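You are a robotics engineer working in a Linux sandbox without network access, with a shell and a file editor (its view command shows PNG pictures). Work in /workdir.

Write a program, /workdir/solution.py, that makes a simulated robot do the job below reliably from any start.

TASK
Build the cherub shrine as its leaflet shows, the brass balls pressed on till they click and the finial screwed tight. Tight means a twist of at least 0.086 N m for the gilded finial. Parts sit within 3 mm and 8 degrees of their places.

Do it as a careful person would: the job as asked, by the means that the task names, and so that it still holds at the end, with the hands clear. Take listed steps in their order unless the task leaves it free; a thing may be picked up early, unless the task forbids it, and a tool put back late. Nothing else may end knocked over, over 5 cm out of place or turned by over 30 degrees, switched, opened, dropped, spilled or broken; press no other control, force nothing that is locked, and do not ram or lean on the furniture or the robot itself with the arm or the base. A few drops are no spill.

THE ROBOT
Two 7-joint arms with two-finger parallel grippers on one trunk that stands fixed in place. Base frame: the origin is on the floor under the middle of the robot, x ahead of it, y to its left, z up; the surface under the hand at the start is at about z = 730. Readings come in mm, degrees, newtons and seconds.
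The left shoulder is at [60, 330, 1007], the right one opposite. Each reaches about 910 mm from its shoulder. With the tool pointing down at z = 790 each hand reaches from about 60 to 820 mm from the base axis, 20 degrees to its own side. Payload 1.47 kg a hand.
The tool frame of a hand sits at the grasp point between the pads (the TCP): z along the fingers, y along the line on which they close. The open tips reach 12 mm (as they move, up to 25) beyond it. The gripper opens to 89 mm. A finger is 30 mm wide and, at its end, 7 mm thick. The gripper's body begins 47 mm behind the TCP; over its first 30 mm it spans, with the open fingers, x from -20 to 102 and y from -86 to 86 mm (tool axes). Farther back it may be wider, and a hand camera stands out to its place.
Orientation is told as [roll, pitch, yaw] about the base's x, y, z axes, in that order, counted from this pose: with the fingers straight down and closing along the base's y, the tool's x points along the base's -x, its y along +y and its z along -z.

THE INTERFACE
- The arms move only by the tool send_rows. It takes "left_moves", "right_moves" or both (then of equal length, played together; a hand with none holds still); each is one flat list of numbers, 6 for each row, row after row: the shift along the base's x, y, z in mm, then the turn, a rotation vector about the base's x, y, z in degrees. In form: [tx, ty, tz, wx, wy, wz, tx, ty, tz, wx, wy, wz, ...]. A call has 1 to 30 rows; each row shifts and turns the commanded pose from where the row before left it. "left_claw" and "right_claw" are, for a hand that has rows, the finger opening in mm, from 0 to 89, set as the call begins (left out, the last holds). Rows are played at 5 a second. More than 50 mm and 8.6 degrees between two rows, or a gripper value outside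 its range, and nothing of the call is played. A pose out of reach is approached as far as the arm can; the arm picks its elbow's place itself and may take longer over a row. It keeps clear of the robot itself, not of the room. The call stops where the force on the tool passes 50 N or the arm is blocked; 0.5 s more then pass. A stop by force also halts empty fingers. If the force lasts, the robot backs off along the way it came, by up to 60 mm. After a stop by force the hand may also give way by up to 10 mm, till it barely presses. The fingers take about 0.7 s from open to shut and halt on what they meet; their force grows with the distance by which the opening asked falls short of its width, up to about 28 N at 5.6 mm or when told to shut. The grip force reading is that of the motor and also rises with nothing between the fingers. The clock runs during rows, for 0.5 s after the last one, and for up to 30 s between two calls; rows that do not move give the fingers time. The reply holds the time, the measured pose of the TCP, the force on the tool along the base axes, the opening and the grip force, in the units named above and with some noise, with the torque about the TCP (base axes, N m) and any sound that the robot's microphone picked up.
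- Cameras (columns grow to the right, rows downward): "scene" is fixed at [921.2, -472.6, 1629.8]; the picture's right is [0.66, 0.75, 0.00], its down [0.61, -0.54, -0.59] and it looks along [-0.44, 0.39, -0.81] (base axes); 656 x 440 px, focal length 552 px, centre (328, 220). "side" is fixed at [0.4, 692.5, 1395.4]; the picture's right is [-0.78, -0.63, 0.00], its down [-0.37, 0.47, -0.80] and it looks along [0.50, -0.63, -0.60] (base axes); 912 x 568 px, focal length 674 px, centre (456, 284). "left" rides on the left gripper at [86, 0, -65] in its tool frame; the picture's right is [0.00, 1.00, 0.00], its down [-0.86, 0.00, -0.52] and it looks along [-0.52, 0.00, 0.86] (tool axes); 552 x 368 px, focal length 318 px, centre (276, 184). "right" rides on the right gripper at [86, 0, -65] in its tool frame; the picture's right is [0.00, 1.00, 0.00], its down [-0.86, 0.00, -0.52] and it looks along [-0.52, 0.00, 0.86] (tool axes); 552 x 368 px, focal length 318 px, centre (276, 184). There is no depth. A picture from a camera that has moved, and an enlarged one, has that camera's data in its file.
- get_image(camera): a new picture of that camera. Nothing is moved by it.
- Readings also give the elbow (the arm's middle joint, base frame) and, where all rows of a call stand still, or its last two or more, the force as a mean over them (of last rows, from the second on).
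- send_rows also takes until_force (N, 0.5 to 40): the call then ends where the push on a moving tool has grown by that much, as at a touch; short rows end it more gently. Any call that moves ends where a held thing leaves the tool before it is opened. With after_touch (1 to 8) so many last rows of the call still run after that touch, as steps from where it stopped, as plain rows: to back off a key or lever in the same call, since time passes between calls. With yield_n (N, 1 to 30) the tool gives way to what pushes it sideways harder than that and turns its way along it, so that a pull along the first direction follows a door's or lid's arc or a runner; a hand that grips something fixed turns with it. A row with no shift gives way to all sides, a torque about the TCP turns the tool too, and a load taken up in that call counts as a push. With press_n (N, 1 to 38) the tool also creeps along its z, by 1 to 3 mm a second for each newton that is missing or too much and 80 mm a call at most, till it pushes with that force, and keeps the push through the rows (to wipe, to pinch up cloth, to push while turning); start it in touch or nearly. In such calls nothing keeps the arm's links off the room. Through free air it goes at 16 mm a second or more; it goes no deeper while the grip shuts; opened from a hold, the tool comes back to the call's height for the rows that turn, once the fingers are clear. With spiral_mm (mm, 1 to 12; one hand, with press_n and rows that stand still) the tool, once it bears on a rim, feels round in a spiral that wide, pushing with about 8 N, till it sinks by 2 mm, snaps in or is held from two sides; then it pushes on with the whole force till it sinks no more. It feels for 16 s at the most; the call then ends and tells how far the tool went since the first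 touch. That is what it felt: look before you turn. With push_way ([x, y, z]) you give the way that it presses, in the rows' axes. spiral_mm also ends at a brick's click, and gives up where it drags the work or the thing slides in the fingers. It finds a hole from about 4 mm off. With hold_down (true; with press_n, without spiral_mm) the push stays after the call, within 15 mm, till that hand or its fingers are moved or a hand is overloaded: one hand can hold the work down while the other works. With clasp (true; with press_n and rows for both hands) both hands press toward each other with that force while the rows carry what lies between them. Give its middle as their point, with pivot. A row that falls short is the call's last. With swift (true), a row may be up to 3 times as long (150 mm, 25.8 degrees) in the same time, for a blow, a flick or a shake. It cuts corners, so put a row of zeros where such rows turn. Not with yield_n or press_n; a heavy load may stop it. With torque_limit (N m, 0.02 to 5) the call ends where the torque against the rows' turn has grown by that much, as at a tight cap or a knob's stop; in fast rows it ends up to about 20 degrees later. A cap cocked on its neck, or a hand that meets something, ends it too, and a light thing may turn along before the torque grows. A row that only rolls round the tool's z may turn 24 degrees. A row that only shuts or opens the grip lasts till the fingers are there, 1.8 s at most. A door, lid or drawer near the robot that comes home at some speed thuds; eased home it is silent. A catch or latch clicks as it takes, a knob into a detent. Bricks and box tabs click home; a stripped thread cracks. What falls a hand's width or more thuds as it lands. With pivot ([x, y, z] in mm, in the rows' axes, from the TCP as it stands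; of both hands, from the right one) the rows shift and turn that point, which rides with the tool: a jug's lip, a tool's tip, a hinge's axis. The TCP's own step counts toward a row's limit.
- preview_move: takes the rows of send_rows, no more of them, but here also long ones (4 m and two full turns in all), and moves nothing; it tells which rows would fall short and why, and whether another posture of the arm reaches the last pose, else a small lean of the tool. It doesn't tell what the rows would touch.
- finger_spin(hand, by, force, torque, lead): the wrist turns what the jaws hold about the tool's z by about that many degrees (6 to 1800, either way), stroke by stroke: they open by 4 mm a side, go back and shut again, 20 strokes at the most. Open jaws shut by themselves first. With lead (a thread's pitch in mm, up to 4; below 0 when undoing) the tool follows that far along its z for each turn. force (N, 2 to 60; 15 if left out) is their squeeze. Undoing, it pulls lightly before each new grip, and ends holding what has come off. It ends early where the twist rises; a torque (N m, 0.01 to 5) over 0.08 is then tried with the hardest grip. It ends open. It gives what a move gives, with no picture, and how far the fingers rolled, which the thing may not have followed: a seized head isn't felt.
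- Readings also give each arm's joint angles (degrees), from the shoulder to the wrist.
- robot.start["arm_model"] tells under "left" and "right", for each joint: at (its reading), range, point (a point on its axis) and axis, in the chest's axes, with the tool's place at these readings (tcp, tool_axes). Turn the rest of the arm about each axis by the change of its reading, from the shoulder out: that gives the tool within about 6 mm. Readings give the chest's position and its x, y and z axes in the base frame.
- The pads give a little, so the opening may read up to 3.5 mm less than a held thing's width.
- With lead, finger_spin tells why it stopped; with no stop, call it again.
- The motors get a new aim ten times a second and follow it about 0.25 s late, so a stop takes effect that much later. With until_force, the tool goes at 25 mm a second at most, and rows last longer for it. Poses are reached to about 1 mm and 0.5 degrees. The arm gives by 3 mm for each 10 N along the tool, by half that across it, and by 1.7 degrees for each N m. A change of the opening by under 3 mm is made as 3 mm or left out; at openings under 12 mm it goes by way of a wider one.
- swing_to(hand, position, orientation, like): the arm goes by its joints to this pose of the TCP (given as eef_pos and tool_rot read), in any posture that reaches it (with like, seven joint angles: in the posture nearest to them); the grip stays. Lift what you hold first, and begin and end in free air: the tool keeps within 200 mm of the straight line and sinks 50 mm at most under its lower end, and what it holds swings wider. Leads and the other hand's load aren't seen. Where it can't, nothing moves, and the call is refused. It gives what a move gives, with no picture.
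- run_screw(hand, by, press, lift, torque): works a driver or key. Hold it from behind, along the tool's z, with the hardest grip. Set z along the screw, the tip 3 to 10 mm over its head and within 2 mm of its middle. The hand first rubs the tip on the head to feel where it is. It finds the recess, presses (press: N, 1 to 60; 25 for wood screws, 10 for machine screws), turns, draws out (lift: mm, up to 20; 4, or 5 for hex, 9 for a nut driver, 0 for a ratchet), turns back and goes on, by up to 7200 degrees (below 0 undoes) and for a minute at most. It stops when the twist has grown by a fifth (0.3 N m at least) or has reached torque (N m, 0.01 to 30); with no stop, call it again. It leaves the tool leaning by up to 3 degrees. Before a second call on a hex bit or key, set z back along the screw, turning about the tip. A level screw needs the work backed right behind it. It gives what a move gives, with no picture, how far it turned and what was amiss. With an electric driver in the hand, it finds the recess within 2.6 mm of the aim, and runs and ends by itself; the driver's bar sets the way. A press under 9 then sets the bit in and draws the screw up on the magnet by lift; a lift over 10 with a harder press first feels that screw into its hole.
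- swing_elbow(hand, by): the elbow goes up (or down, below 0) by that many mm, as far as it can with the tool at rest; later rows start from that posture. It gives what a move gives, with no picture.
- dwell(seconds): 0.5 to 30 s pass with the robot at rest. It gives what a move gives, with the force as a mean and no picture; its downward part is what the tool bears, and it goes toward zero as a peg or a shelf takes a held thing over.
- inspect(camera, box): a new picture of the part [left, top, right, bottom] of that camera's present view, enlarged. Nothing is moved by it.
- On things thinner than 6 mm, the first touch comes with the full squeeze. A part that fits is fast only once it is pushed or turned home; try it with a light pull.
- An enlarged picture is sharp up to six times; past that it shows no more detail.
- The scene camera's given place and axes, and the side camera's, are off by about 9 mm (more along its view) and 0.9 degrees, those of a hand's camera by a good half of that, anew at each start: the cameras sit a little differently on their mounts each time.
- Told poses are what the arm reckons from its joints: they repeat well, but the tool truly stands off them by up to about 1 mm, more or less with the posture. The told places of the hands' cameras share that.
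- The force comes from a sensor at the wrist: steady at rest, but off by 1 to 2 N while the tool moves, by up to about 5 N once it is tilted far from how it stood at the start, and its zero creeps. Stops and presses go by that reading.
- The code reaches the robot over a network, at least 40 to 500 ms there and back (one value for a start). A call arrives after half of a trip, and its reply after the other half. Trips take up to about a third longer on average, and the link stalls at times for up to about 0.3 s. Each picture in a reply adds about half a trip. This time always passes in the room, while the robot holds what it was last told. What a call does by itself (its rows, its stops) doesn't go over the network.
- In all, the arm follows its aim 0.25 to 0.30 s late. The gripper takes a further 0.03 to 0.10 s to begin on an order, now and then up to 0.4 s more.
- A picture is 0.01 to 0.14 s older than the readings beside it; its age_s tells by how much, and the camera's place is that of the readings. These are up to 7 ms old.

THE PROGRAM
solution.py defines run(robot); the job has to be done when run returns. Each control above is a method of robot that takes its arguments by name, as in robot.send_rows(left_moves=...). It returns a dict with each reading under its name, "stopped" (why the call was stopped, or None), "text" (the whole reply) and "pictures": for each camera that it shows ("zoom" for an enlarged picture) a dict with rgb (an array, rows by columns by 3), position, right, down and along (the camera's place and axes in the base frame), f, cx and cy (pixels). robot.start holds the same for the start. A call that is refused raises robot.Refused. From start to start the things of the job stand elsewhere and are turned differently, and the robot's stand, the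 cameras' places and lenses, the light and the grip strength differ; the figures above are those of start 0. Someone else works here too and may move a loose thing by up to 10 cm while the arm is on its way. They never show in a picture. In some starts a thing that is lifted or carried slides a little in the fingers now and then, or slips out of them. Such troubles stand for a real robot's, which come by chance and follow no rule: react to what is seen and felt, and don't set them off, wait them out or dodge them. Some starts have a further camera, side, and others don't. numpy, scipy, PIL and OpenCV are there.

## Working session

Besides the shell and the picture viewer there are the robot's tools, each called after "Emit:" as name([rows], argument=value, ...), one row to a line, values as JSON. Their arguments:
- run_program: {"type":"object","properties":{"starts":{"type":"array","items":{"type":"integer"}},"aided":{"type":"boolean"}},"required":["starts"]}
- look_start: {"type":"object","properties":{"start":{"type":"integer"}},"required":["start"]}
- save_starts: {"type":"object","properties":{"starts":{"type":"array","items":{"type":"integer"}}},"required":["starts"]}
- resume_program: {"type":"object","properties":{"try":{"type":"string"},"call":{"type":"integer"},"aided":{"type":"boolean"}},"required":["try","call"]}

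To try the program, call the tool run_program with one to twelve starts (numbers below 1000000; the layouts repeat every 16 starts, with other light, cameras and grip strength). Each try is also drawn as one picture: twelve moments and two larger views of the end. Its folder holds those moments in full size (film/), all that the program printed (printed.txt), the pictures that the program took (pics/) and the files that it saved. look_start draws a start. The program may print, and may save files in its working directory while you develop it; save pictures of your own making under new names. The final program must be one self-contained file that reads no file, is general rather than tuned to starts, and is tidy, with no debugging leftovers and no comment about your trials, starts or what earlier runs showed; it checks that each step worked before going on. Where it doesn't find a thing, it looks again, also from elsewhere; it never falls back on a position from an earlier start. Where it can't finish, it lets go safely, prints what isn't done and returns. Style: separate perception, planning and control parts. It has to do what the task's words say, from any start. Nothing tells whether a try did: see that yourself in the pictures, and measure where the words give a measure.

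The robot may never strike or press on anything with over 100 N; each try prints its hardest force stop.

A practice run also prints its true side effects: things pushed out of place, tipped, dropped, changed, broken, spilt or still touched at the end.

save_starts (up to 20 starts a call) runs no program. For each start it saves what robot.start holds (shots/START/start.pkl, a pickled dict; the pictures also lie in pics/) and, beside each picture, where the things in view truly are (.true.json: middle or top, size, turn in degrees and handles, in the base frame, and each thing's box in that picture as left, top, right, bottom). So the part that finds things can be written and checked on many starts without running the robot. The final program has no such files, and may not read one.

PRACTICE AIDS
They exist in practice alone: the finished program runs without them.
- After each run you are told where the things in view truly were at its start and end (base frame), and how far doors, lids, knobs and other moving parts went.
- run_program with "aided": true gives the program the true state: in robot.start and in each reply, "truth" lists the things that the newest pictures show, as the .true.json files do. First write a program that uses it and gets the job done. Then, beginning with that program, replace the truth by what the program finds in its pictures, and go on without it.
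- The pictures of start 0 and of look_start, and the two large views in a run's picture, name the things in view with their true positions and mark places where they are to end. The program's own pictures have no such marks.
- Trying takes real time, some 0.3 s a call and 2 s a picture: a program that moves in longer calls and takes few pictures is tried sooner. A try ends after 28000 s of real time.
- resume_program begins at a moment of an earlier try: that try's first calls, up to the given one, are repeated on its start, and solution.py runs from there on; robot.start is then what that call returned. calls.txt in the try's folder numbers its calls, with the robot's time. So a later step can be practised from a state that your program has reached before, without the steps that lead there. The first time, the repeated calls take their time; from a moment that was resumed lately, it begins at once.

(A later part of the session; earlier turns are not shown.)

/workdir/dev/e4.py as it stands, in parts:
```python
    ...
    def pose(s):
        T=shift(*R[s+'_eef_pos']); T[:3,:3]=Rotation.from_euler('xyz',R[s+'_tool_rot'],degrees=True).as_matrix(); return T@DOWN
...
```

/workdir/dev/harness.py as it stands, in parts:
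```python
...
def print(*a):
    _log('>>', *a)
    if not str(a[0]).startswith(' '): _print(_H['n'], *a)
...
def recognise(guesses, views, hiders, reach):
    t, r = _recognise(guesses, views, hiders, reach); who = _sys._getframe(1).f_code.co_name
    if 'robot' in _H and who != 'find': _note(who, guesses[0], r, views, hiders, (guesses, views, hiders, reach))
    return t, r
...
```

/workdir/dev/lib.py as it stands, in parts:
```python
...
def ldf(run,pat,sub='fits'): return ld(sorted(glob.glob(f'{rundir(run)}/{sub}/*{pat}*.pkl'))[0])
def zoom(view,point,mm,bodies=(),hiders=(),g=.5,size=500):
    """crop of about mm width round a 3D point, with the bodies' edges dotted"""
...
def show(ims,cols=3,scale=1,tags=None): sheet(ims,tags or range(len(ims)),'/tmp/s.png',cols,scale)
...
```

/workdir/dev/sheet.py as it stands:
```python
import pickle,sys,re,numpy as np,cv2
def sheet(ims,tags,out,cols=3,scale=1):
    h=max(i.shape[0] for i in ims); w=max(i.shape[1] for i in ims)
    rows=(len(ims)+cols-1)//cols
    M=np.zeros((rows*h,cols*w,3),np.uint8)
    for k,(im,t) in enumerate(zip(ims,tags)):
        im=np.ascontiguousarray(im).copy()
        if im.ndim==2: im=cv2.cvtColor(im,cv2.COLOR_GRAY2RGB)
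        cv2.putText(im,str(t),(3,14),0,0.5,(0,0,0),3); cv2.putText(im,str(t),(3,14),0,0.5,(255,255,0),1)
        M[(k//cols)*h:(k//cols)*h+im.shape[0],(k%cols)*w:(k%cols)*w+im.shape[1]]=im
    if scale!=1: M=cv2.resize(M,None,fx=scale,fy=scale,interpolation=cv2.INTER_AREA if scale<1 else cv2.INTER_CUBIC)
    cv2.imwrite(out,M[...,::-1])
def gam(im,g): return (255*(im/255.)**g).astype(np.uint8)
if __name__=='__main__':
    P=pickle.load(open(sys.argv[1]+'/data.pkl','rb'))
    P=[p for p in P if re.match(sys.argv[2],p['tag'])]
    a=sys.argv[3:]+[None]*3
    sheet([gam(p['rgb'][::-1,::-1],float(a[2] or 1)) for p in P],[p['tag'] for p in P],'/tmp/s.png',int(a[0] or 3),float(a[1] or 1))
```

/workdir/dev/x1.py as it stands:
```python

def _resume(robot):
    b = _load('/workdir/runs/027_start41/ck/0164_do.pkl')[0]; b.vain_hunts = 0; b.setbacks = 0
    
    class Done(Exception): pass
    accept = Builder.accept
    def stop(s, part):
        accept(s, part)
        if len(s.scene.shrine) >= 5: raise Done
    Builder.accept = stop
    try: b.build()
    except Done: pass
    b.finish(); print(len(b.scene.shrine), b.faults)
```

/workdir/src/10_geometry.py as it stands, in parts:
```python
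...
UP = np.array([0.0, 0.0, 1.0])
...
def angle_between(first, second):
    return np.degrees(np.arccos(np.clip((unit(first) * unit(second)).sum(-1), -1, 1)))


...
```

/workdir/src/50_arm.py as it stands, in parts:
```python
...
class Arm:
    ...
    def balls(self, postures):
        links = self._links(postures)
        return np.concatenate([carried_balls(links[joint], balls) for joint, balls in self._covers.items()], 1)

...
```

```bash
cd /workdir; cat src/20_kit.py src/55_grasp.py
```

```text
# ---------------------------------------------------------------------------
# What is known beforehand: the robot, the bench, the kit and its leaflet
# ---------------------------------------------------------------------------

DOWN = np.diag([-1.0, 1.0, -1.0, 1.0])
CAMERA = shift(86, 0, -65) @ turn(y=-31.1) @ turn(z=90)
WIDEST = 89.0
SIDES = (-1, 1)


def box(width, depth, bottom, top, x=0.0, y=0.0, **options):
    return Prism(rectangle(width, depth, x, y), bottom, top, **options)


def rod(radius, bottom, top, x=0.0, y=0.0):
    profile = [(0, bottom), (radius, bottom), (radius, top - 1.2), (radius - 1, top), (0, top)]
    return Lathe(profile, shift(x, y), sides=24)


def tip_reach(gap):
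    """How far the fingertips reach beyond the TCP."""
    return np.sqrt(55 ** 2 - ((gap - 18) / 2) ** 2) - 30


def pad_middle(gap):
    return (tip_reach(gap) - 5) * UP


def _finger():
    def layer(half_width, root, tip, corner, inner, outer):
        angles = np.linspace(0, np.pi / 2, 4)
        bend = corner * np.c_[np.cos(angles) - 1, np.sin(angles) - 1] + (half_width, tip)
        return plate(np.r_[[(-half_width, root), (half_width, root)], bend, bend[::-1] * (-1, 1)], inner, outer)

    exact = Shape(layer(14.7, -38.7, -1.33, 2.7, 0.2, 2), layer(16.05, -40.1, 0, 4, 2, 7.15),
                  layer(7.7, -48, -7.6, 6, 7.15, 14.27), box(24, 14, -60, -40.5, y=10, drawn=False))
    return exact, Shape(box(33, 8, -41, 0.3, y=3.4), box(17, 8, -41, -7, y=10.5), box(32, 18, -60, -38, y=9))


FINGER, FINGER_HULL = _finger()


def fingers(gap, tool=np.eye(4), shape=FINGER_HULL):
    return [Body(shape, tool @ turn(z=angle) @ shift(0, gap / 2, tip_reach(gap))) for angle in (0, 180)]


def jaws(gap):
    """Both fingers in full detail, in the tool's frame."""
    return Body(joined(fingers(gap, shape=FINGER)), np.eye(4))


@lru_cache
def hand_balls(gap):
    """Balls (x, y, z, radius) that cover the hand, the bulky ones with room to spare."""
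    finger = [(x, 3.4, z, 3.6) for x in (-12.4, -6.2, 0, 6.2, 12.4) for z in (-3.6, -10)]
    finger += [(x, 3.4, z, 3.8) for x in (-12.4, 12.4) for z in (-17, -24, -31)]
    finger += [(0, 7.4, z, 7.4) for z in (-14, -23, -32)]
    finger += [(-8, 10, -44, 10), (8, 10, -44, 10), (0, 23, -57, 11), (0, 37, -68, 12), (0, 29, -84, 13)]
    finger = np.array(finger) + (0, gap / 2, tip_reach(max(gap - 10, 18)), 0)
    body = [(x, y, -62, 18) for x in (-11, 11) for y in (-36, -18, 0, 18, 36)]
    body += [(0, y, z, radius) for y in (-22, 22) for z, radius in ((-88, 36), (-116, 39), (-146, 42))]
    body += [(0, 0, -178, 56), (-43, 0, -92, 22), (-43, 0, -112, 22),
             (95, 0, -82, 24), (72, 0, -98, 13), (54, 0, -110, 13)]
    return np.r_[finger, finger * (1, -1, 1, 1), body]


TRUNK = Body(Shape(rod(85, 700, 1600, -30), box(290, 900, 600, 745, 10)), np.eye(4))


@dataclass
class Grip:
    """A place to hold a part. Unturned, the fingers point down and close along the part's y.

    `depths` are how far the fingertips may go past the centre, the best first.
    """

    centre: tuple
    width: float
    depths: tuple
    asides: tuple = ()
    turned: tuple = (0, 0, 0)
    cost: float = 0.0


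@dataclass(eq=False)
class Kind:
    """A kind of part. Its origin is the middle of its underside and its front faces -y.

    `rests` are the turns in which it can lie still, `engagement` is how far it slides
    onto or into its seat, and `play` is how closely it has to be brought over that.
    """

    name: str
    colour: str
    shape: Shape
    grips: tuple = ()
    engagement: float = 0.0
    rests: tuple = ((0, 0, 0),)
    round: bool = False
    reversible: bool = False
    play: float = 0.5


STANDING, LYING, ON_ITS_BACK, ON_ITS_TIP, UPENDED = ((angle, 0, 0) for angle in (0, 90, -90, 119, 180))

# The bench is told from the middle of its board's top, with x away from the robot.
TABLE_HEIGHT, BOARD_THICKNESS, STAND_DEPTH = 730.0, 12.0, 14.0
BOARD = Kind("board", "board", Shape(box(330, 740, -BOARD_THICKNESS, 0)))
STANDS = Shape(box(24, 110, 0, 8, 130, -300), box(21.6, 49.6, 0, 9, 50, -290),
               *[box(19.6, 31.4, 0, STAND_DEPTH, x, -145) for x in (50, 120)],
               *[box(28, 28, 0, 12.5, -30, y) for y in (-262, -318)])
TABLE = Shape(box(820, 1190, -300, -BOARD_THICKNESS, 197, -100))
WALL = Shape(box(2400, 600, -300, 1200, 200, -995))
LEAFLET = Kind("leaflet", "print", Shape(
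    Prism(rectangle(424, 3, 0, 1.5), 1.7, 304, pose=turn(x=-30)),
    Prism([(3, 0), (152, 0), (152, 258)], -210, 210, pose=turn(z=90) @ turn(x=90), drawn=False)))

RODS = [(70 * side, y) for y in (50, -10) for side in SIDES]
PINS = [(66 * side, -48) for side in SIDES]

PLINTH = Kind("plinth", "dark", Shape(
    box(190, 140, 0, 0.01), box(190, 140, 0, 10.6, drawn=False),
    box(188.1, 138.1, 11.6, 11.7, holes=[rectangle(184.25, 134.25)]),
    box(181.5, 131.5, 10, 19.6, drawn=False), box(181.5, 131.5, 19.6, 19.7, holes=[rectangle(37.8, 9.5, 0, -51.7)]),
    *[rod(2.3, 20, 70, *place) for place in RODS], *[rod(2.3, 20, 26.8, *place) for place in PINS]))

_HALF_LEG = [(2.8, 0), (10.05, 0), (10.45, 1), (10.45, 4), (8.45, 6), (9.85, 10.5)]
LEG = Kind("leg", "brass", Shape(Lathe(_HALF_LEG + [(10.45, 15)] + [(r, 30 - z) for r, z in _HALF_LEG[::-1]])),
           [Grip((0, 0, 18), 21, (13, 6), (6, 10.5))], 50, (STANDING, LYING), round=True, reversible=True, play=0.7)

_LUG = [(-14, 12), (14, 12), (14, 22), (7, 27.5), (0, 29.5), (-7, 27.5), (-14, 22)]
DECK = Kind("deck", "dark", Shape(
    box(164, 84, 0, 12, holes=[rectangle(98.5, 52, 0, 8), rectangle(95.4, 11.5, 0, -26)]
        + [oval(6.15, 6.15, x, y - 20) for x, y in RODS]),
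    box(110, 76, 0, 4, drawn=False),
    *[Prism(_LUG, 72, 80, pose=turn(z=90 * side) @ turn(x=90)) for side in SIDES]),
    [Grip((0, 0, 7), 84, (5.5,), (20, 40))]
    + [Grip((76 * side, 0, 21), 8, (7,), turned=(0, 0, 90), cost=12) for side in SIDES], 20, play=0.9)

CASE = Kind("timer case", "gilded", Shape(
    Taper(arch(93.8, 0, 123.7), arch(81.3, 0, 117.7), -25, 25),
    *[box(27.2, 13.8, 82, 98, 56.4 * side, 4, holes=[rectangle(15.2, 7.2, 59 * side, 4)]) for side in SIDES],
    Lathe([(0, 119), (9.8, 119), (9.8, 125), (0, 125)]), rod(2.8, 125, 148)),
    [Grip((0, 0, 108), 50, (14,)), Grip((0, 0, 138), 6, (10, 5), turned=(0, 0, 90), cost=6),
     Grip((0, 0, 142), 6, (6,), (10.5,), turned=(0, 0, 90), cost=25)]
    + [Grip((66 * side, 4, 90), 16, (7,), turned=(90 * face, 0, 0), cost=10) for side in SIDES for face in SIDES],
    8, (STANDING, LYING, ON_ITS_BACK))

BALL = Kind("ball", "brass", Shape(Lathe(
    [(0, 10), (2.5, 10), (2.5, 1.2), (3.5, 0), (8, 0), (8, 0.8), (9.1, 5), (9.55, 8.7), (9.3, 12.8),
     (7.1, 16.8), (3.7, 18.8), (0, 19.8)])),
    [Grip((0, 0, 9), 19, (7.5, 5.5), (6, 10.5))], 8, (STANDING, LYING, UPENDED), round=True, play=0.7)

PANEL = Kind("cherub panel", "dark", Shape(
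    plate(arch(93.4, 8, 131.5), 0.2, 3.2), box(94, 10, 0, 8), plate(oval(84, 72, 0, 48), -11, 0.2, drawn=False)),
    [Grip((0, 1.7, 127), 3, (4,), (5,))], 8, (ON_ITS_BACK, LYING))

_WING = [(-6.9, 13.7), (6.9, 13.7), (16.3, 17.4), (21.8, 15.8), (24.8, 21.5), (32.5, 22.3), (33.6, 29.7),
         (42.8, 33.2), (42.7, 40), (52, 47.5), (48.7, 53), (57.8, 67.2), (38, 65), (18.5, 59.5),
         (4.2, 49.2), (-4.9, 32.3)]
_TAB = [(-6.35, 0), (6.35, 0), (7, 0.65), (7, 13.7), (-7, 13.7), (-7, 0.65)]
WING = Kind("wing", "white", Shape(plate(_WING, -2.8, 2.8), plate(_TAB, -3, 3)),
            [Grip((12, 0, 37), 5.6, (12, 6)), Grip((21, 0, 38), 38.5, (2,), (13.5,), turned=(42, 42, 83), cost=60)],
            14, (LYING, ON_ITS_BACK), play=0.4)

TOOTH = 22.5
_TEETH = [transform(turn(z=TOOTH * tooth), (*corner, 0))[:2]
          for tooth in range(16) for corner in ((16.1, -2.1), (19, -1), (19, 1), (16.1, 2.1))]
COG = Kind("cog", "red", Shape(
    Prism(_TEETH, 0, 2.9, [oval(22, 22)]), Lathe([(3.27, 0), (8, 0), (8, 11), (7, 12), (3.27, 12)])),
    [Grip((0, 0, 9), 16, (5, 3.5), (6, 10.5)), Grip((0, 0, 2), 37, (1.5,), cost=8)], 23, round=True)

FINIAL = Kind("finial", "brass", Shape(Lathe(
    [(0, 12), (3.2, 12), (3.2, 0), (12.2, 0), (12.8, 1.5), (12.8, 12.7), (4, 19.7), (5.5, 24), (1, 33.7), (0, 33.7)])),
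    [Grip((0, 0, 8.5), 25.6, (7, 5), (6, 10.5))], 11, (STANDING, LYING, ON_ITS_TIP), round=True)

CUP = Kind("cup", "brass", Shape(Lathe(
    [(0, 8), (2.7, 8), (2.7, 0), (11, 0), (11, 2), (7.5, 4), (7.5, 9), (11, 11), (11, 23), (8.3, 23), (7.4, 22),
     (7.4, 11.2), (0, 11.2)])),
    [Grip((0, 0, 17), 22, (9, 5), (6, 10.5)), Grip((0, 0, 11), 22, (6,), (10.5,), cost=6)],
    7, (STANDING, LYING, UPENDED), round=True)

CANDLE = Kind("candle", "white", Shape(Lathe(
    [(0, 0), (7, 0), (7, 44.6), (4.7, 47.5), (0.5, 49.5), (0.5, 53.4), (0, 53.4)])),
    [Grip((0, 0, 32), 14, (13, 4), (6, 10.5))], 12, (STANDING, LYING), round=True)

MEDALLION = Kind("medallion", "dark", Shape(
    plate(oval(55.7, 31.2, 0, 27.7, 40), -2.5, 2.5), box(35.8, 7.8, 0, 13.7),
    plate(oval(53, 29.6, 0, 27.7, 40), -2.7, 2.7, holes=[oval(49.3, 26.6, 0, 27.7, 40)])),
    [Grip((0, 0, 31), 5, (12, 6)), Grip((0, 0, 27.7), 56, (10, 5), (8,), turned=(0, 0, 90), cost=3),
     Grip((0, 0, 27.7), 56, (2.2,), (13.5,), turned=(0, 0, 90), cost=60)],
    9, (STANDING, ON_ITS_BACK))

LARGE = (PLINTH, DECK, CASE, PANEL)
SMALL = (LEG, BALL, CUP, FINIAL, CANDLE, COG, WING, MEDALLION)
FLAT = (PANEL, WING, MEDALLION)
FLOORS = {PLINTH: (20,), DECK: (4, 12)}
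IN_STANDS = [(PANEL, shift(130, -300) @ turn(z=-90)), (MEDALLION, shift(50, -290) @ turn(z=-90)),
             *[(WING, shift(x, -145, 0.4) @ turn(z=-90) @ turn(y=3)) for x in (50, 120)]]


@dataclass(eq=False)
class Step:
    """A part, its seat as told from the plinth, and the number of the step whose part guides it.

    Where the fingers can't follow it all the way, it is left to sink the last `drop` by itself.
    """

    kind: Kind
    seat: np.ndarray
    host: int = 0
    drop: float = 0.0


STEPS = [
    Step(PLINTH, np.eye(4)),
    *[Step(LEG, shift(*place, 20)) for place in RODS],
    Step(DECK, shift(0, 20, 50)),
    *[Step(BALL, shift(*place, 62)) for place in RODS],
    Step(CASE, shift(0, 27.7, 54), 5),
    Step(PANEL, shift(0, -6, 54), 5, drop=3),
    Step(WING, shift(59, 31.7, 138), 10),
    Step(WING, shift(-59, 31.7, 138) @ turn(z=180), 10),
    Step(COG, shift(0, 27.7, 179), 10),
    Step(FINIAL, shift(0, 27.7, 191), 10),
    *[Step(CUP, shift(*place, 20)) for place in PINS],
    *[Step(CANDLE, shift(*place, 31.2), host) for place, host in zip(PINS, (16, 17))],
    Step(MEDALLION, shift(0, -51.7, 11)),
]
# ---------------------------------------------------------------------------
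# Planning: grasps, and the moves that bring a part to its seat
# ---------------------------------------------------------------------------

TILTS = np.arange(-150, 151, 7.5)
STANDOFF = 70.0
LIFT = 30.0
REGRASP_COST = 25.0
BLIND_COST = 12.0


@dataclass(eq=False)
class Grasp:
    """The tool's pose in a part's frame, and the width that it holds."""

    tool: np.ndarray
    width: float
    cost: float

    @property
    def opening(self):
        return min(self.width + 11, WIDEST)


@lru_cache(maxsize=None)
def grasps_of(kind):
    grasps = []
    for grip in kind.grips:
        pads = [(0, depth) for depth in grip.depths] + [(side * aside, grip.depths[-1]) for aside in grip.asides for side in SIDES]
        for flip, (aside, depth) in itertools.product([0] if kind.round else [0, 180], pads):
            tools = (shift(*grip.centre) @ turn(*grip.turned) @ turn(z=flip) @ DOWN @ [turn(y=tilt) for tilt in TILTS]
                     @ shift(aside, 0, depth - tip_reach(grip.width)))
            room = clearance(carried_balls(tools, hand_balls(grip.width + 5)), [Body(kind.shape, np.eye(4))], 1)
            cost = grip.cost + 0.4 * (grip.depths[0] - depth + abs(aside))
            grasps += [Grasp(tool, grip.width, cost) for tool in tools[room > 0.7]]
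    return grasps


def equivalents(thing):
    """The poses that a part can be said to have, given its symmetry and the panel's play in a slot."""
    if thing.kind is PANEL:
        return thing.pose @ [turned(np.eye(4), (lean, 0, 0), 100 * UP) for lean in (0, -2, 2)]
    if not thing.kind.round:
        return thing.pose[None]
    poses = []
    for pose in [thing.pose, thing.pose @ turned(np.eye(4), (180, 0, 0), thing.shape.middle)][:1 + thing.kind.reversible]:
        row, step = (0, 15) if abs(pose[2, 2]) > 0.9 else (2, 180)
        first = np.degrees(np.arctan2(pose[row, 1], pose[row, 0]))
        poses += [pose @ turn(z=first + spin) for spin in range(0, 360, step)]
    return np.array(poses)


def leanings(thing):
    """The poses in which a part can be let go so that it comes to rest as it does.

    A round part may lean on its rim, since it rights itself.
    """
    if not thing.kind.round:
        return equivalents(thing)
    corners, most = thing.shape.corners, 24
    if abs(thing.pose[2, 2]) > 0.9:
        rim = corners[corners[:, 2] < 0.1, 0].max()
        most = min(most, 0.6 * np.degrees(np.arctan2(rim, thing.shape.middle[2])))
    under = np.r_[thing.middle[:2], thing.corners[:, 2].min()]
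    poses = [turned(pose, side * most * pose[:3, 1], under) for side in (0, *SIDES) for pose in equivalents(thing)]
    return np.array([shift(z=under[2] - transform(pose, corners)[:, 2].min()) @ pose for pose in poses])


def robot_bodies(arm, arms):
    """What of the robot is in an arm's way while the other arm rests."""
    return [TRUNK] + [each.column for each in arms] + [each.parked for each in arms if each is not arm]


def strain(spare):
    """The cost of coming near the end of an arm's range."""
    return np.where(spare > 3, 60 / np.clip(spare, 3, 30) - 2, np.inf)


def access(arm, kind, poses, bodies, sunk):
    """For each grasp of a part: the least cost of the arm's holding it at one of the poses, and the tool's pose.

    The hand comes or goes along its fingers when empty. With the part it goes straight up or
    down, at least as far as the part is `sunk` into its seat.
    """
    grasps = grasps_of(kind)
    askew = abs(abs(poses[:, 2, 2]) - abs(poses[0, 2, 2])) > 1e-4
    middle = transform(poses[0], kind.shape.middle)
    tools = poses @ np.array([grasp.tool for grasp in grasps])[:, None]
    openings = np.repeat([grasp.opening for grasp in grasps], tools.shape[1])
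    flat = tools.reshape(-1, 4, 4)
    lean = angle_between(flat[:, :3, 2], -UP)
    spares, rooms, stance = np.full(len(flat), 90.0), np.where(lean < 65, 8.0, 0), np.zeros((len(flat), 7))
    for back, up in ((0, 0), (STANDOFF, 0), (0, sunk + LIFT), (0, sunk + 3), (10, 0), (30, 0)):
        live = np.flatnonzero((rooms > 0.8) & (spares > 3))
        poses = shift(z=up) @ flat[live] @ shift(z=-back)
        if max(back, up - sunk) > 10:
            poses = arm.within_reach(poses)
        postures, spare = arm.postures(poses)
        if not back + up:
            stance[live] = postures
        spares[live] = np.minimum(spares[live], spare * (abs(postures - stance[live]).max(1) < 45))
        for opening in set(openings[live]):
            same = (openings[live] == opening) & (spares[live] > 3)
            balls = np.concatenate([carried_balls(poses[same], hand_balls(opening)), arm.balls(postures[same])], 1)
            room = clearance(balls, bodies, 8) if back + up else 8.0 * (clearance(balls, bodies, 1) > 0.8)
            rooms[live[same]] = np.minimum(rooms[live[same]], room)
    costs = np.where(rooms > 0.8, 0.1 * lean + strain(spares) + 24 / np.maximum(rooms, 0.8) - 3, np.inf)
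    live = np.flatnonzero(np.isfinite(costs))
    eyes = (flat[live] @ shift(z=-STANDOFF) @ CAMERA)[:, :3, 3]
    sights = middle + 0.6 * kind.shape.radius * unit(eyes - middle)
    costs[live] += BLIND_COST * np.any([body.hides(sights, eyes) for body in bodies], axis=0)
    costs = costs.reshape(tools.shape[:2]) + 3 * askew
    return costs.min(1), tools[range(len(tools)), costs.argmin(1)]


@dataclass
class Move:
    """One arm takes a part and leaves it as `goal`."""

    cost: float
    arm: Arm
    thing: Thing
    goal: Thing
    grasp: Grasp
    pick: np.ndarray
    place: np.ndarray


NO_MOVE = Move(np.inf, *[None] * 6)


def free_places(scene, thing, count):
    """Places on the board, apart from each other, with room to set a part down and take it again."""
    margin = 0.7 * thing.shape.radius + 25
    axes = [np.arange(-half + margin, half - margin, 12) for half in BOARD.shape.high[:2]]
    places = transform(scene.board.pose, np.stack(np.meshgrid(*axes, 0), -1).reshape(-1, 3))
    others = scene.hiders([scene.board, thing])
    room = np.min([body.distance(places + 8 * UP, 1) for body in others], axis=0) - 0.8 * thing.shape.radius
    others += [scene.seat(step) for step in STEPS[len(scene.shrine):]]
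    headroom = np.min([body.distance(places + 120 * UP, 1) for body in others], axis=0)
    merits = np.minimum(room, 50) + 0.4 * np.minimum(headroom, 150) - 0.08 * length(places[:, :2] - (470, 0))
    merits[room < 12] = -np.inf
    chosen = []
    while len(chosen) < count and np.isfinite(merits.max()):
        chosen.append(places[merits.argmax()])
        merits[length(places - chosen[-1]) < 110] = -np.inf
    return chosen


class Planner:
    """Finds the moves that bring a part to a seat, in the scene as it stands."""

    def __init__(self, scene, arms, seat=None):
        self.scene, self.arms, self.seat, self._known = scene, arms, seat, {}

    def _access(self, arm, part, thing, variants):
        if (arm, thing, variants) not in self._known:
            bodies = self.scene.bodies([part]) + robot_bodies(arm, self.arms)
            costs, tools = access(arm, thing.kind, variants(thing), bodies, self.scene.sunk(thing))
            if thing is self.seat:
                lean = angle_between(tools[:, :3, 2], -UP)
                costs += 0.012 * lean ** 2
                off_axis = length((tools[:, :3, 3] - thing.middle)[:, :2])
                most = {FINIAL: 2, BALL: 16, CASE: 16}.get(thing.kind, np.inf)
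                costs[np.maximum(lean, off_axis) > most] = np.inf
            self._known[arm, thing, variants] = costs, tools
        return self._known[arm, thing, variants]

    def holding(self, holder, part, grasp):
        """Takes note that an arm holds a part already."""
        for arm in self.arms:
            costs = [0 if arm is holder and other is grasp else np.inf for other in grasps_of(part.kind)]
            self._known[arm, part, equivalents] = np.array(costs), [None] * len(costs)

    def move(self, part, start, goal):
        """The cheapest single move of a part from one pose to another."""
        grasps, moves = grasps_of(part.kind), []
        for arm in self.arms:
            taking, picks = self._access(arm, part, start, equivalents)
            leaving, places = self._access(arm, part, goal, equivalents if goal is self.seat else leanings)
            costs = taking + leaving + [grasp.cost for grasp in grasps]
            best = costs.argmin()
            moves.append(Move(costs[best], arm, start, goal, grasps[best], picks[best], places[best]))
        return min(moves, key=lambda move: move.cost)

    def stopovers(self, part, rest):
        """The part as it could be set down on the way."""
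        yaws = [0] if part.kind.round and rest == STANDING else range(0, 360, 45)
        return [part.at(shift(*place) @ turn(z=yaw) @ resting(part.kind, rest))
                for place in free_places(self.scene, part, 3) for yaw in yaws]

    def move_aside(self, part):
        """The cheapest move that leaves a part on a free place."""
        rests = {STANDING, *part.kind.rests} - {ON_ITS_TIP, UPENDED}
        goals = [goal for rest in rests for goal in self.stopovers(part, rest)]
        return min((self.move(part, part, goal) for goal in goals), key=lambda move: move.cost, default=NO_MOVE)

    def first_move(self, parts):
        """The first move on the cheapest way of any of the parts to the seat, with the whole way's cost."""
        remaining = {self.seat: 0.0}

        def onward(part, start):
            moves = [self.move(part, start, goal) for goal, cost in remaining.items() if np.isfinite(cost)]
            moves = [replace(move, cost=move.cost + remaining[move.goal]) for move in moves]
            return min(moves, key=lambda move: move.cost)

        lying = LYING if self.seat.kind.round or parts[0].pose[2, 1] > 0 else ON_ITS_BACK
        rests = [rest for rest in (STANDING, lying) if rest in self.seat.kind.rests]
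        for hops, rest in enumerate((*rests, None), 1):
            best = min((onward(part, part) for part in parts), key=lambda move: move.cost)
            if best.cost < hops * (REGRASP_COST + 8) or rest is None:
                return best
            remaining.update({stopover: REGRASP_COST + onward(best.thing, stopover).cost
                              for stopover in self.stopovers(best.thing, rest)})


def one_of_pair(scene, arms, pair):
    """Of two like parts for the next two steps, the one to use first so that the other can follow."""
    def cost_of(order):
        future, cost = copy.copy(scene), 0
        for part in order:
            seat = future.seat(STEPS[len(future.shrine)])
            cost += min(Planner(future, arms, seat).first_move([part]).cost, 2000 if part is order[0] else 1000)
            future.shrine, future.loose = [*future.shrine, seat], [each for each in future.loose if each is not part]
        return cost

    return min(pair, pair[::-1], key=cost_of)[0]


def tool_for(held, goal, near):
    """The tool's pose, close to `near`, that brings a part held in its frame to a goal."""
    if not held.kind.round:
        return goal.pose @ inverse(held.pose)
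    axis, wanted = (near @ held.pose)[:3, 2], goal.pose[:3, 2]
    tool = turned(near, unit(np.cross(axis, wanted)) * angle_between(axis, wanted))
    return shift(*goal.middle - transform(tool, held.middle)) @ tool
```

```bash
cd /workdir; cat src/30_fit.py; cat dev/lib.py dev/rs.sh dev/mk.sh
```

```text
# ---------------------------------------------------------------------------
# Perception: fitting a shape's edges to pictures
# ---------------------------------------------------------------------------

OPPONENT = np.array([[0.33, 0.34, 0.33], [0.7, -0.7, 0.0], [0.4, 0.4, -0.8]], np.float32)


class View:
    """A picture with its camera.

    `doubt` is how far the camera may stand off its pose, and `cast` is the hue in which
    it shows the board.
    """

    def __init__(self, picture, pose, hiders=(), doubt=0.3, cast=(0, 0)):
        self.pose, self.hiders, self.doubt, self.cast = pose, list(hiders), doubt, cast
        self.focal = picture["f"]
        self.centre = np.array([picture["cx"], picture["cy"]]) - 0.5
        self.rgb = np.ascontiguousarray(picture["rgb"])

    @property
    def eye(self):
        return self.pose[:3, 3]

    def from_tool(self, mount, hiders=()):
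        """The same picture, told in the frame of the tool that carries the camera."""
        view = copy.copy(self)
        view.pose, view.hiders, view.doubt = mount, list(hiders), 0
        return view

    def project(self, points):
        local = (points - self.eye) @ self.pose[:3, :3]
        return self.centre + self.focal * local[..., :2] / np.maximum(local[..., 2:], 1e-3)

    def contains(self, points, border=3):
        pixels = self.project(points)
        return ((pixels > border) & (pixels < np.array(self.rgb.shape[1::-1]) - 1 - border)).all(-1)

    def pixel_size(self, point):
        return max((point - self.eye) @ self.pose[:3, 2], 60) / self.focal

    def on_level(self, pixels, z):
        """Where the rays through pixels meet a level plane."""
        rays = (pixels - self.centre) / self.focal @ self.pose[:3, :2].T + self.pose[:3, 2]
        return self.eye + rays * (z - self.eye[2]) / np.minimum(rays[..., 2:], -1e-3)

    def visible(self, points, bodies=()):
        seen = self.contains(points)
        for body in (*bodies, *self.hiders):
            if seen.any():
                seen[seen] = ~body.hides(points[seen], self.eye)
        return seen


@lru_cache(maxsize=12)
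def slopes_of(view, blur):
    """A view's colour gradients at one scale, and the gradient that counts as a faint edge."""
    smooth = cv2.GaussianBlur(cv2.transform(view.rgb.astype(np.float32), OPPONENT), (0, 0), blur)
    across, down = (cv2.Sobel(smooth, -1, *order, scale=blur / 3) for order in ((1, 0), (0, 1)))
    grain = np.percentile(length(across[::7, ::7]), 35)
    return across, down, 2 * grain + 0.02 * smooth[..., 0] + 0.4


class Trace:
    """A body's visible edges in one view, and the picture's edges beside them."""

    def __init__(self, body, view, hiders=(), count=300):
        self.view = view
        eye = transform(inverse(body.pose), view.eye)
        inside = view.contains(transform(body.pose, body.shape.contour(eye, 200)[0])).mean()
        points, ways, normals, self.spacing = body.shape.contour(eye, int(count / max(inside, 0.1)))
        lifted = transform(body.pose, points + 0.35 * normals)
        seen = view.visible(lifted, [body, *hiders])
        self.points, self.ways = points[seen], ways[seen]
        self.pixel = view.pixel_size(lifted[seen].mean(0) if seen.any() else body.middle)

    def search(self, pose, spread):
        """Finds the edges of the picture to both sides of each point."""
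        view = self.view
        self.spread = max(spread, 0.9 * self.pixel)
        self.origins = transform(pose, self.points)
        ways = self.ways @ pose[:3, :3].T
        self.sides = unit(np.cross(ways, self.origins - view.eye))
        pixels = view.project(self.origins)
        along = unit(view.project(self.origins + ways) - pixels).astype(np.float32)[:, None, None]
        step = max(self.spread / 6, 0.7 * self.pixel)
        half = int(3 * self.spread / step) + 2
        offsets = np.arange(-half, half + 1) * step
        places = pixels[:, None] + (view.project(self.origins + self.sides) - pixels)[:, None] * offsets[:, None]
        blur = 1.0 if step < 1.6 * self.pixel else 2.5
        across, down, faint = (interpolate(image, places) for image in slopes_of(view, blur))
        crossing = length(across * along[..., 1] - down * along[..., 0])
        skew = length(across * along[..., 0] + down * along[..., 1])
        before, here, after = crossing[:, :-2], crossing[:, 1:-1], crossing[:, 2:]
        peak = (here > before) & (here >= after)
        power = np.maximum(here ** 2 - 6 * skew[:, 1:-1] ** 2, 0) * peak
        self.quality = power / (here ** 2 + faint[:, 1:-1] ** 2)
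        self.pull = self.quality * np.sqrt(np.minimum(here / faint[:, 1:-1], 9))
        self.offsets = offsets[1:-1] + peak * step * (after - before) / (4 * here - 2 * (before + after) + 1e-6)

    def _nearness(self, pose):
        gone = ((transform(pose, self.points) - self.origins) * self.sides).sum(1)
        gaps = self.offsets - gone[:, None]
        return gaps, np.exp(-0.5 * (gaps / self.spread) ** 2)

    def misses(self, pose):
        """For each point: the way to its likely edge, and the trust in that."""
        gaps, nearness = self._nearness(pose)
        weights = nearness * self.pull
        total = weights.sum(1)
        return (weights * gaps).sum(1) / (total + 1e-9), total / (total + 0.4)

    def support(self, pose):
        """For each point: how well the picture has an edge there, from 0 to 1."""
        return (self._nearness(pose)[1] * self.quality).max(1, initial=0)


@dataclass
class Fit:
    """A fitted pose, the share of its edges that the pictures bear out, and their length."""

    pose: np.ndarray
    support: float
    extent: float

    @property
    def evidence(self):
        return (self.support - 0.2) * np.sqrt(self.extent)


def fit(body, views, slack, reach, hiders=(), pivot=None, count=300):
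    """Moves a body till its edges lie on those in the views.

    `slack` is how far it is expected to be off: three shifts and three turns about its
    middle or a `pivot`. Edges are sought from about `reach` away.
    """
    frame = shift(*(body.middle if pivot is None else pivot))
    spreads = np.geomspace(max(reach, 0.3), 0.25, 2 + int(np.log2(max(reach, 0.3) / 0.25)))
    doubts = np.r_[slack, np.repeat([view.doubt for view in views], 3)]
    prior = 1 / np.maximum(doubts, 1e-4) ** 2
    state, pose, traces = np.zeros(len(prior)), body.pose, []
    for stage, spread in enumerate(spreads):
        if stage in (0, len(spreads) - 2):
            traces = [Trace(Body(body.shape, pose), view, hiders, count) for view in views]
        drifts = state[6:].reshape(-1, 3)
        for trace, drift in zip(traces, drifts):
            trace.search(shift(*drift) @ pose, spread)
        for _ in range(3):
            normal, pull = np.diag(prior), -prior * state
            for index, (trace, drift) in enumerate(zip(traces, drifts)):
                misses, trust = trace.misses(shift(*drift) @ pose)
                levers = np.radians(np.cross(trace.origins - frame[:3, 3], trace.sides))
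                rows = np.c_[trace.sides, levers, trace.sides]
                weighted = rows.T * trust / (2 * trace.spread ** 2)
                own = np.r_[:6, 6 + 3 * index:9 + 3 * index]
                normal[np.ix_(own, own)] += weighted @ rows
                pull[own] += weighted @ misses
            state += np.linalg.solve(normal, pull)
            pose = frame @ shift(*state[:3]) @ turn(*state[3:6]) @ inverse(frame) @ body.pose
    extent = sum(len(trace.points) * trace.spacing for trace in traces)
    borne = sum(trace.support(shift(*drift) @ pose).sum() * trace.spacing
                for trace, drift in zip(traces, state[6:].reshape(-1, 3)))
    return Fit(pose, borne / (extent + 2), extent)


def firmness(body, view, hiders, point):
    """How well a view fixes a standing body's place near a point: the length of edge for the worst direction."""
    trace = Trace(body, view, hiders, 200)
    points = transform(body.pose, trace.points)
    sides = unit(np.cross(trace.ways @ body.pose[:3, :3].T, points - view.eye))
    rows = np.c_[sides[:, :2], np.cross(points - point, sides)[:, 2] / 30]
    return np.linalg.eigvalsh(rows.T @ rows)[0] * trace.spacing
import glob,sys,pickle,time,os
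sys.path.insert(0,'/workdir/dev')
for _f in sorted(glob.glob('/workdir/src/*.py')): exec(compile(open(_f).read(),_f,'exec'))
exec(compile(open('/workdir/dev/harness.py').read(),'harness','exec')); print=_print; ld=_load; dump=_dump; desc=_desc; ovl=_draw
from sheet import sheet,gam
np.set_printoptions(precision=2,suppress=True,linewidth=170)
def rectify(p,T,xr,yr,s,g=0.6,tick=10):
    X,Y=np.meshgrid(np.arange(xr[0],xr[1],1/s),np.arange(yr[1],yr[0],-1/s))
    W=transform(inverse(p['T'])@T,np.stack([X,Y,0*X],-1))
    uv=W[...,:2]/W[...,2:]*p['f']+[p['cx']-.5,p['cy']-.5]
    im=gam(cv2.remap(p['rgb'],uv.astype('f'),None,cv2.INTER_CUBIC),g); o=im.copy()
    for x in range(-1000,1000,tick):
        if xr[0]<x<xr[1]:
            u=int(round((x-xr[0])*s)); o[:,u]=(255,0,0) if x==0 else (0,255,255)
            if x%(2*tick)==0: cv2.putText(im,str(x),(u-8,im.shape[0]-3),0,.35,(255,0,0),1)
        if yr[0]<x<yr[1]:
            v=int(round((yr[1]-x)*s)); o[v]=(255,0,0) if x==0 else (0,255,255)
            if x%(2*tick)==0: cv2.putText(im,str(x),(0,v+3),0,.35,(255,0,0),1)
    return cv2.addWeighted(im,.8,o,.2,0)
def told(p):
    T=np.eye(4); T[:3]=np.column_stack([p[k] for k in("right","down","along","position")]); return T
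def vec(T): return np.r_[T[:3,3],turn_between(np.eye(4),T)]
def mat(x): return shift(*x[:3])@turn(*x[3:])
def load(s): return pickle.load(open(glob.glob(f'/workdir/runs/00[67]_start{s}/data.pkl')[0],'rb'))
def mkview(p,mount):
    T=told(p)@inverse(CAMERA); T[:3,3]=p['read'][p['cam']+'_eef_pos']
    v=View(p,T@mount,fingers(p['read'][p['cam']+'_finger_gap'],T)); v.tool=T; v.tag=p['tag']; v.cam=p['cam']; return v

def survey_data(s):
    M=pickle.load(open('/workdir/dev/mounts.pkl','rb')); D=load(s); V=[mkview(p,M[s,p['cam']]) for p in D['pics']]
    cast={v.cam:colour_cast(v) for v in V if v.tag=='over'}
    for v in V: v.cast=cast[v.cam]; v.doubt=.6
    return D,V
def rundir(a): return sorted(glob.glob('/workdir/runs/*'+a if '_' in str(a) else f'/workdir/runs/*_start{a}'))[-1]
def ldf(run,pat,sub='fits'): return ld(sorted(glob.glob(f'{rundir(run)}/{sub}/*{pat}*.pkl'))[0])
def zoom(view,point,mm,bodies=(),hiders=(),g=.5,size=500):
    """crop of about mm width round a 3D point, with the bodies' edges dotted"""
    c=view.project(np.array(point,float)); k=size/(mm/view.pixel_size(np.array(point,float))); o=size/2-k*c
    im=cv2.warpAffine(gam(view.rgb,g),np.c_[k*np.eye(2),o],(size,size),flags=cv2.INTER_CUBIC)
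    for b,col in zip(bodies,[(255,0,0),(0,255,0),(0,90,255),(255,255,0)]*9):
        t=Trace(b,view,[h for h in (*hiders,*bodies) if h is not b],1500)
        for u in np.round(view.project(transform(b.pose,t.points))*k+o).astype(int):
            if 0<=u[0]<size and 0<=u[1]<size: im[u[1],u[0]]=col
    return im
def show(ims,cols=3,scale=1,tags=None): sheet(ims,tags or range(len(ims)),'/tmp/s.png',cols,scale)
def trace_find():
    """print every recognise() made by find()"""
    def rec(g,v,h,r):
        t,res=_recognise(g,v,h,r); top=_sys._getframe(1).f_locals.get('top',0)
        print('   try top %.2f'%top,desc(g[0]),len(g),'views',len(v),'->',desc(t),'ext %.0f'%res.extent); return t,res
    globals()['recognise']=rec
def truth(s):
    import json
    out={}
    for f in glob.glob(f'/workdir/shots/{s%16}/pics/*.true.json'):
        d=json.load(open(f))
        for t in (d if isinstance(d,list) else d['things']): out[str(t.get('centre'))]=t
    return list(out.values())
#!/bin/bash
# rs.sh RUN CKPREFIX [last step count]
cd /workdir; f=$(ls /workdir/runs/$1/ck/$2* | head -1)
cat > dev/x1.py <<P

def _resume(robot):
    b = _load('$f')[0]; b.vain_hunts = 0; b.setbacks = 0
    $4
    class Done(Exception): pass
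    accept = Builder.accept
    def stop(s, part):
        accept(s, part)
        if len(s.scene.shrine) >= ${3:-99}: raise Done
    Builder.accept = stop
    try: b.build()
    except Done: pass
    b.finish(); print(len(b.scene.shrine), b.faults)
P
dev/mk.sh dev/x1.py; echo $f
#!/bin/bash
# mk.sh [final | extra.py ...]
cd /workdir
python3 - "$@" <<'P'
import glob,sys
s='\n\n'.join(open(f).read().strip('\n')+'\n' for f in sorted(glob.glob('src/*.py')))
if sys.argv[1:]!=['final']: s+=''.join(open(f).read() for f in ['dev/harness.py']+sys.argv[1:])
open('solution.py','w').write(s); compile(s,'solution.py','exec')
P
```

```bash
cd /workdir; cat dev/harness.py; python3 - <<'E'
import pickle
E
cd dev; cat > /tmp/x.py <<'E'
from lib import *
B=ld('/workdir/dev/balls.pkl')
print(type(B),len(B)); b=B[0]; print(type(b), [type(x) for x in b] if not isinstance(b,dict) else b.keys())
E
python3 - < /tmp/x.py
```

```text
# ======================= development harness (not part of the final program) =======================
import pickle, time, os, traceback, functools, io
np.set_printoptions(precision=2, suppress=True, linewidth=200)
def _vec(T): return np.r_[T[:3,3], turn_between(np.eye(4), T)]
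class _P(pickle.Pickler):
    def persistent_id(self, o):
        if isinstance(o, _Proxy): return 'ROBOT'
        if isinstance(o, Grasp): return next(f'grasps_of({_IDS[id(k)]})[{grasps_of(k).index(o)}]' for k in {s.kind for s in STEPS} if any(o.width == g.width for g in k.grips) and o in grasps_of(k))
        return _IDS.get(id(o))
class _U(pickle.Unpickler):
    def persistent_load(self, k): return _H.get('robot') if k == 'ROBOT' else eval(k, globals())
def _dump(o, f):
    with open(f, 'wb') as h: _P(h).dump(o)
def _load(f): return _U(open(f, 'rb')).load()
_H = dict(n=0, k=0, t0=time.time())
_IDS = {}
for _n, _o in list(globals().items()):
    if isinstance(_o, (Kind, Shape)) or isinstance(_o, type) and _o.__module__ == Kind.__module__: _IDS[id(_o)] = _n
    if isinstance(_o, Kind): _IDS[id(_o.shape)] = _n + '.shape'
for _n, _o in enumerate(STEPS): _IDS[id(_o)] = f'STEPS[{_n}]'
def _log(*a):
    with open('log.txt', 'a') as f: _print(*a, file=f)
import builtins; _print = builtins.print
def print(*a):
    _log('>>', *a)
    if not str(a[0]).startswith(' '): _print(_H['n'], *a)
def _track(r):
    for t in r.get('truth') or []:
        if 'centre' not in t: continue
        known = _H.setdefault('seen', {}).setdefault(t['name'], []); m = np.array(t['centre'])
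        if all(length(m - k) > 8 for k in known):
            known.append(m); _log('  TRUE', t['name'], m, t.get('yaw'), t.get('tilt'), len(known))
    _H['truth'] = r.get('truth')
class _Proxy:
    def __init__(s, r): _track(r.start); s.r = r; s.start = r.start; s.Refused = r.Refused
    def __getattr__(s, name):
        def f(**k):
            side = k.get('hand') or k.get('camera') or ('left' if 'left_moves' in k else 'right' if 'right_moves' in k else _H.get('side', 'left')); _H['side'] = side
            d = {a.replace(side + '_', ''): (f"{len(v)//6}x{np.reshape(v, (-1, 6)).sum(0).round(1).tolist()}" if a.endswith('moves') else np.round(v, 1).tolist() if not isinstance(v, (str, bool)) else v) for a, v in k.items() if a not in ('like', 'hand', 'camera')}
            _H['n'] += 1
            try: r = getattr(s.r, name)(**k)
            except s.Refused as e: _log(_H['n'], name, d, 'REFUSED', e); raise
            if side + '_eef_pos' in r:
                extra = ' '.join(l for l in r['text'].split('\n') if not l.startswith(('time_s', 'left_', 'right_', 'chest', 'left joints', 'right joints'))).replace('the force on the tool changed by as much as was asked', 'TOUCH').split('; the commanded pose')[0]
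                g = lambda n: str(r.get(side + '_' + n)).replace(', ', ' ')
                _log(_H['n'], 't%.0f/%.0f' % (r['time_s'], time.time() - _H['t0']), side[0], name, '' if name in ('dwell', 'swing_to') else str(d).replace("'", '').replace(', ', ' '), '->', g('eef_pos'), g('tool_rot'), 'F' + g('force'), 'g' + g('finger_gap'), 'T' + g('wrist_torque') if r.get('stopped') or 'press_n' in k else '', extra)
                _H['t'] = r['time_s']
            else: _log(_H['n'], side[0], name, d)
            if name in ('get_image', 'inspect'): _track(r)
            return r
        return f
def _draw(view, body, hiders, size=(400, 300)):
    im = (255 * (view.rgb / 255.) ** .7).astype(np.uint8)
    uv = view.project(body.corners); lo, hi = np.clip([uv.min(0), uv.max(0)], 0, im.shape[1::-1])
    k = min(np.array(size) / (hi - lo + 30)); o = np.array(size) / 2 - k * (lo + hi) / 2
    im = cv2.warpAffine(im, np.c_[k * np.eye(2), o], size, flags=cv2.INTER_CUBIC)
    t = Trace(body, view, hiders, 500); t.search(body.pose, .25)
    for u, q in zip(np.round(view.project(t.origins) * k + o).astype(int), t.support(body.pose)):
        if 0 <= u[0] < size[0] and 0 <= u[1] < size[1]: im[u[1], u[0]] = (0, 90, 255) if q > .4 else (255, 0, 0)
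    return im
def _note(tag, body, result, views, hiders, args):
    _H['k'] += 1; os.makedirs('fits', exist_ok=True); name = f"fits/{_H['n']:04d}_{_H['k']:03d}_{tag}_{body.kind.name.split()[-1]}"
    d = np.r_[transform(result.pose, body.shape.middle) - body.middle, turn_between(body.pose, result.pose)]
    _log('  FIT', name[5:], 'sup %.2f ext %.0f' % (result.support, result.extent), 'moved', d.round(2))
    if views: cv2.imwrite(name + '.png', _draw(views[-1], Body(body.shape, result.pose), hiders)[..., ::-1])
    _dump(args, name + '.pkl')
_fit, _recognise = fit, recognise
import sys as _sys
def fit(body, views, slack, reach, hiders=(), **k):
    r = _fit(body, views, slack, reach, hiders, **k); who = _sys._getframe(1).f_code.co_name
    if 'robot' in _H and who != 'fitted' and hasattr(body, 'kind'): _note(who, body, r, views, hiders, (body, views, slack, reach, hiders, k, r))
    return r
def recognise(guesses, views, hiders, reach):
    t, r = _recognise(guesses, views, hiders, reach); who = _sys._getframe(1).f_code.co_name
    if 'robot' in _H and who != 'find': _note(who, guesses[0], r, views, hiders, (guesses, views, hiders, reach))
    return t, r
def _wrap(cls, name, before=None, after=None):
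    f = getattr(cls, name)
    @functools.wraps(f)
    def g(*a, **k):
        if 'robot' not in _H: return f(*a, **k)
        if before: before(*a, **k)
        t = time.process_time(); r = f(*a, **k)
        if after: after(r, time.process_time() - t, *a, **k)
        return r
    setattr(cls, name, g)
def _ck(tag):
    def f(*a, **k):
        os.makedirs('ck', exist_ok=True); _dump(a, f"ck/{_H['n']:04d}_{tag}.pkl"); _log('CK', _H['n'], tag, *[x.kind.name for x in a if isinstance(x, Step)])
    return f
def _desc(t): return f"{t.kind.name} {t.middle.round().astype(int).tolist()} up{t.pose[2,2]:.1f} s{t.support:.2f}"
for _n in ('do', 'seat', 'insert', 'screw_on', 'recover', 'check_seat'): _wrap(Builder, _n, _ck(_n))
_wrap(Scene, 'take_stock', _ck('stock'), lambda r, t, s, v, c, rad: _log('STOCK %.1fs' % t, {k.name: n for k, n in s.surplus().items() if n}, '; '.join(_desc(x) for x in s.shrine[:1] + s.loose if length((x.middle - c)[:2]) < rad)))
_wrap(Builder, 'pick', lambda b, h, m: _log('MOVE', m.arm.side, _desc(m.thing), '->', m.goal.middle.round(), 'cost %.1f' % m.cost, 'w', m.grasp.width, 'lean', angle_between(m.pick[:3, 2], -UP).round(), angle_between(m.place[:3, 2], -UP).round()))
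_wrap(Builder, 'peck', None, lambda r, t, b, h, home: _log('>> peck', h.held.kind.name, 'IN' if r < ENTERED[h.held.kind] else 'rim', h.way_to(home).round(2)))
_run = run
def run(robot):
    _H['robot'] = robot = _Proxy(robot); t0 = time.time()
    try: (_resume if '_resume' in globals() else _run)(robot)
    except Exception: _print(_H['n'], traceback.format_exc()[-700:]); _log(traceback.format_exc())
    _print('calls', _H['n'], 'robot s', _H.get('t'), 'real %.0f cpu %.0f' % (time.time() - t0, time.process_time()))
<class 'list'> 96
<class 'tuple'> [<class 'str'>, <class 'lib.Thing'>, <class 'list'>, <class 'list'>]
```

```bash
cd /workdir/dev; cat > /tmp/x.py <<'E'
from lib import *
B=ld('/workdir/dev/balls.pkl')
L=[b for b in B if b[1].pose[2,2]<0.9 or any(k in b[0] for k in ('50/0289','0289'))]
ims=[];tags=[]
for n,t,v,h in L[:18]:
    s,r=recognise([t],v,h,2)
    ims.append(zoom(v[0],s.middle,34,[s],size=260,g=.7)); tags.append(n[-14:]+' %.2f'%s.support)
print(len(L)); show(ims,6,1,tags)
E
python3 - < /tmp/x.py
```

```text
95
```

View /tmp/s.png

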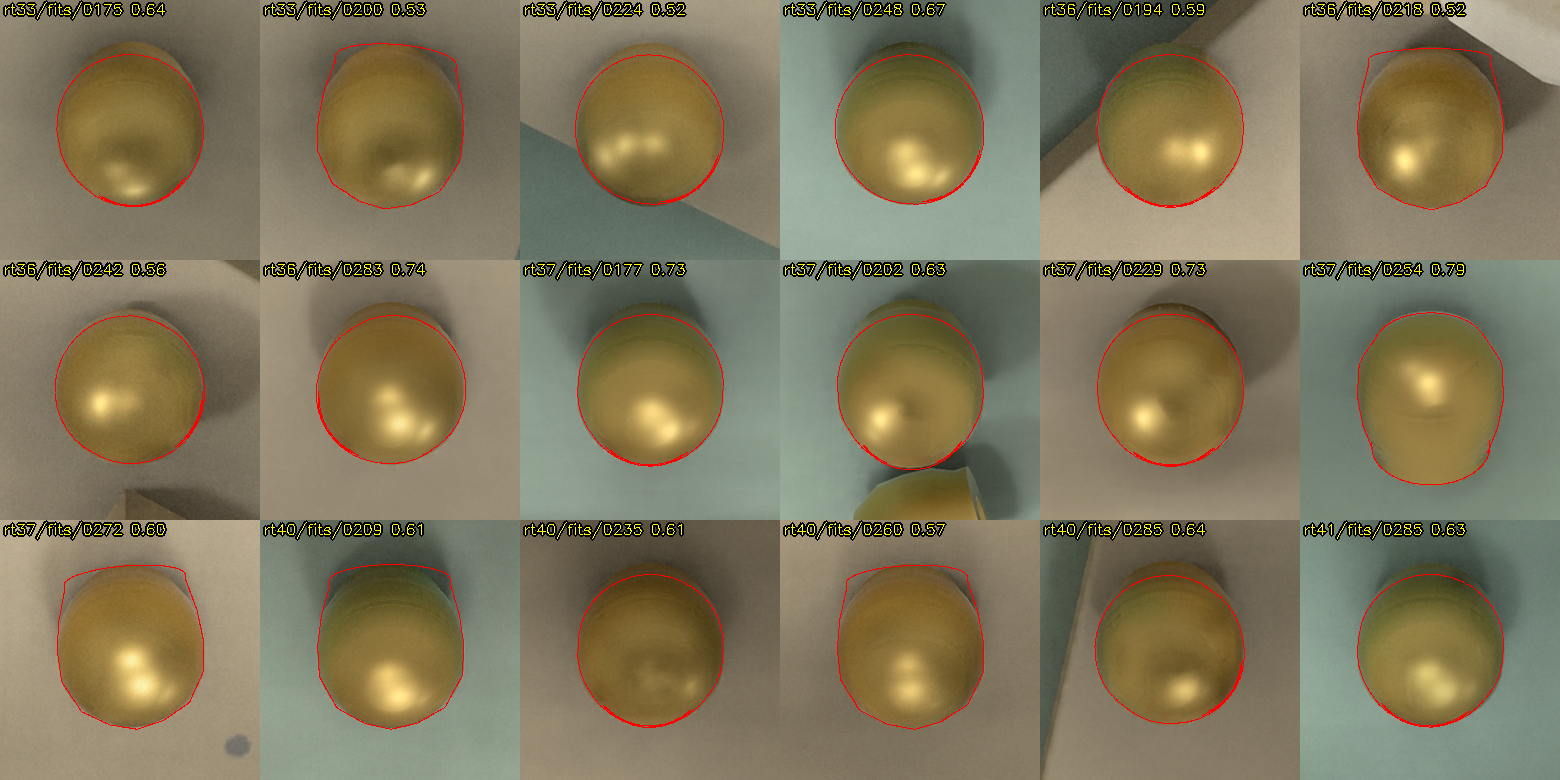

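```bash
cd /workdir/dev; cat > /tmp/x.py <<'E'
from lib import *
keys={'027_start37':[254],'027_start42':[279,319,336],'037_start48':[292,295],'037_start50':[261,289,374],'037_start51':[302],'037_start53':[269],'037_start58':[295],'037_start63':[305,308,311]}
ims=[];tags=[]
for run,ns in keys.items():
  for n in ns:
    g,v,h,_=ldf(run,'%04d*pick_ball'%n)
    s,r=recognise(g,v,h,2)
    ims.append(zoom(v[0],s.middle,36,[s],size=300,g=.7)); tags.append('%s/%d s%.2f t%.0f'%(run[-2:],n,s.support,angle_between(s.pose[:3,2],UP)))
show(ims,5,1,tags)
E
python3 - < /tmp/x.py
```

```text
(no output)
```

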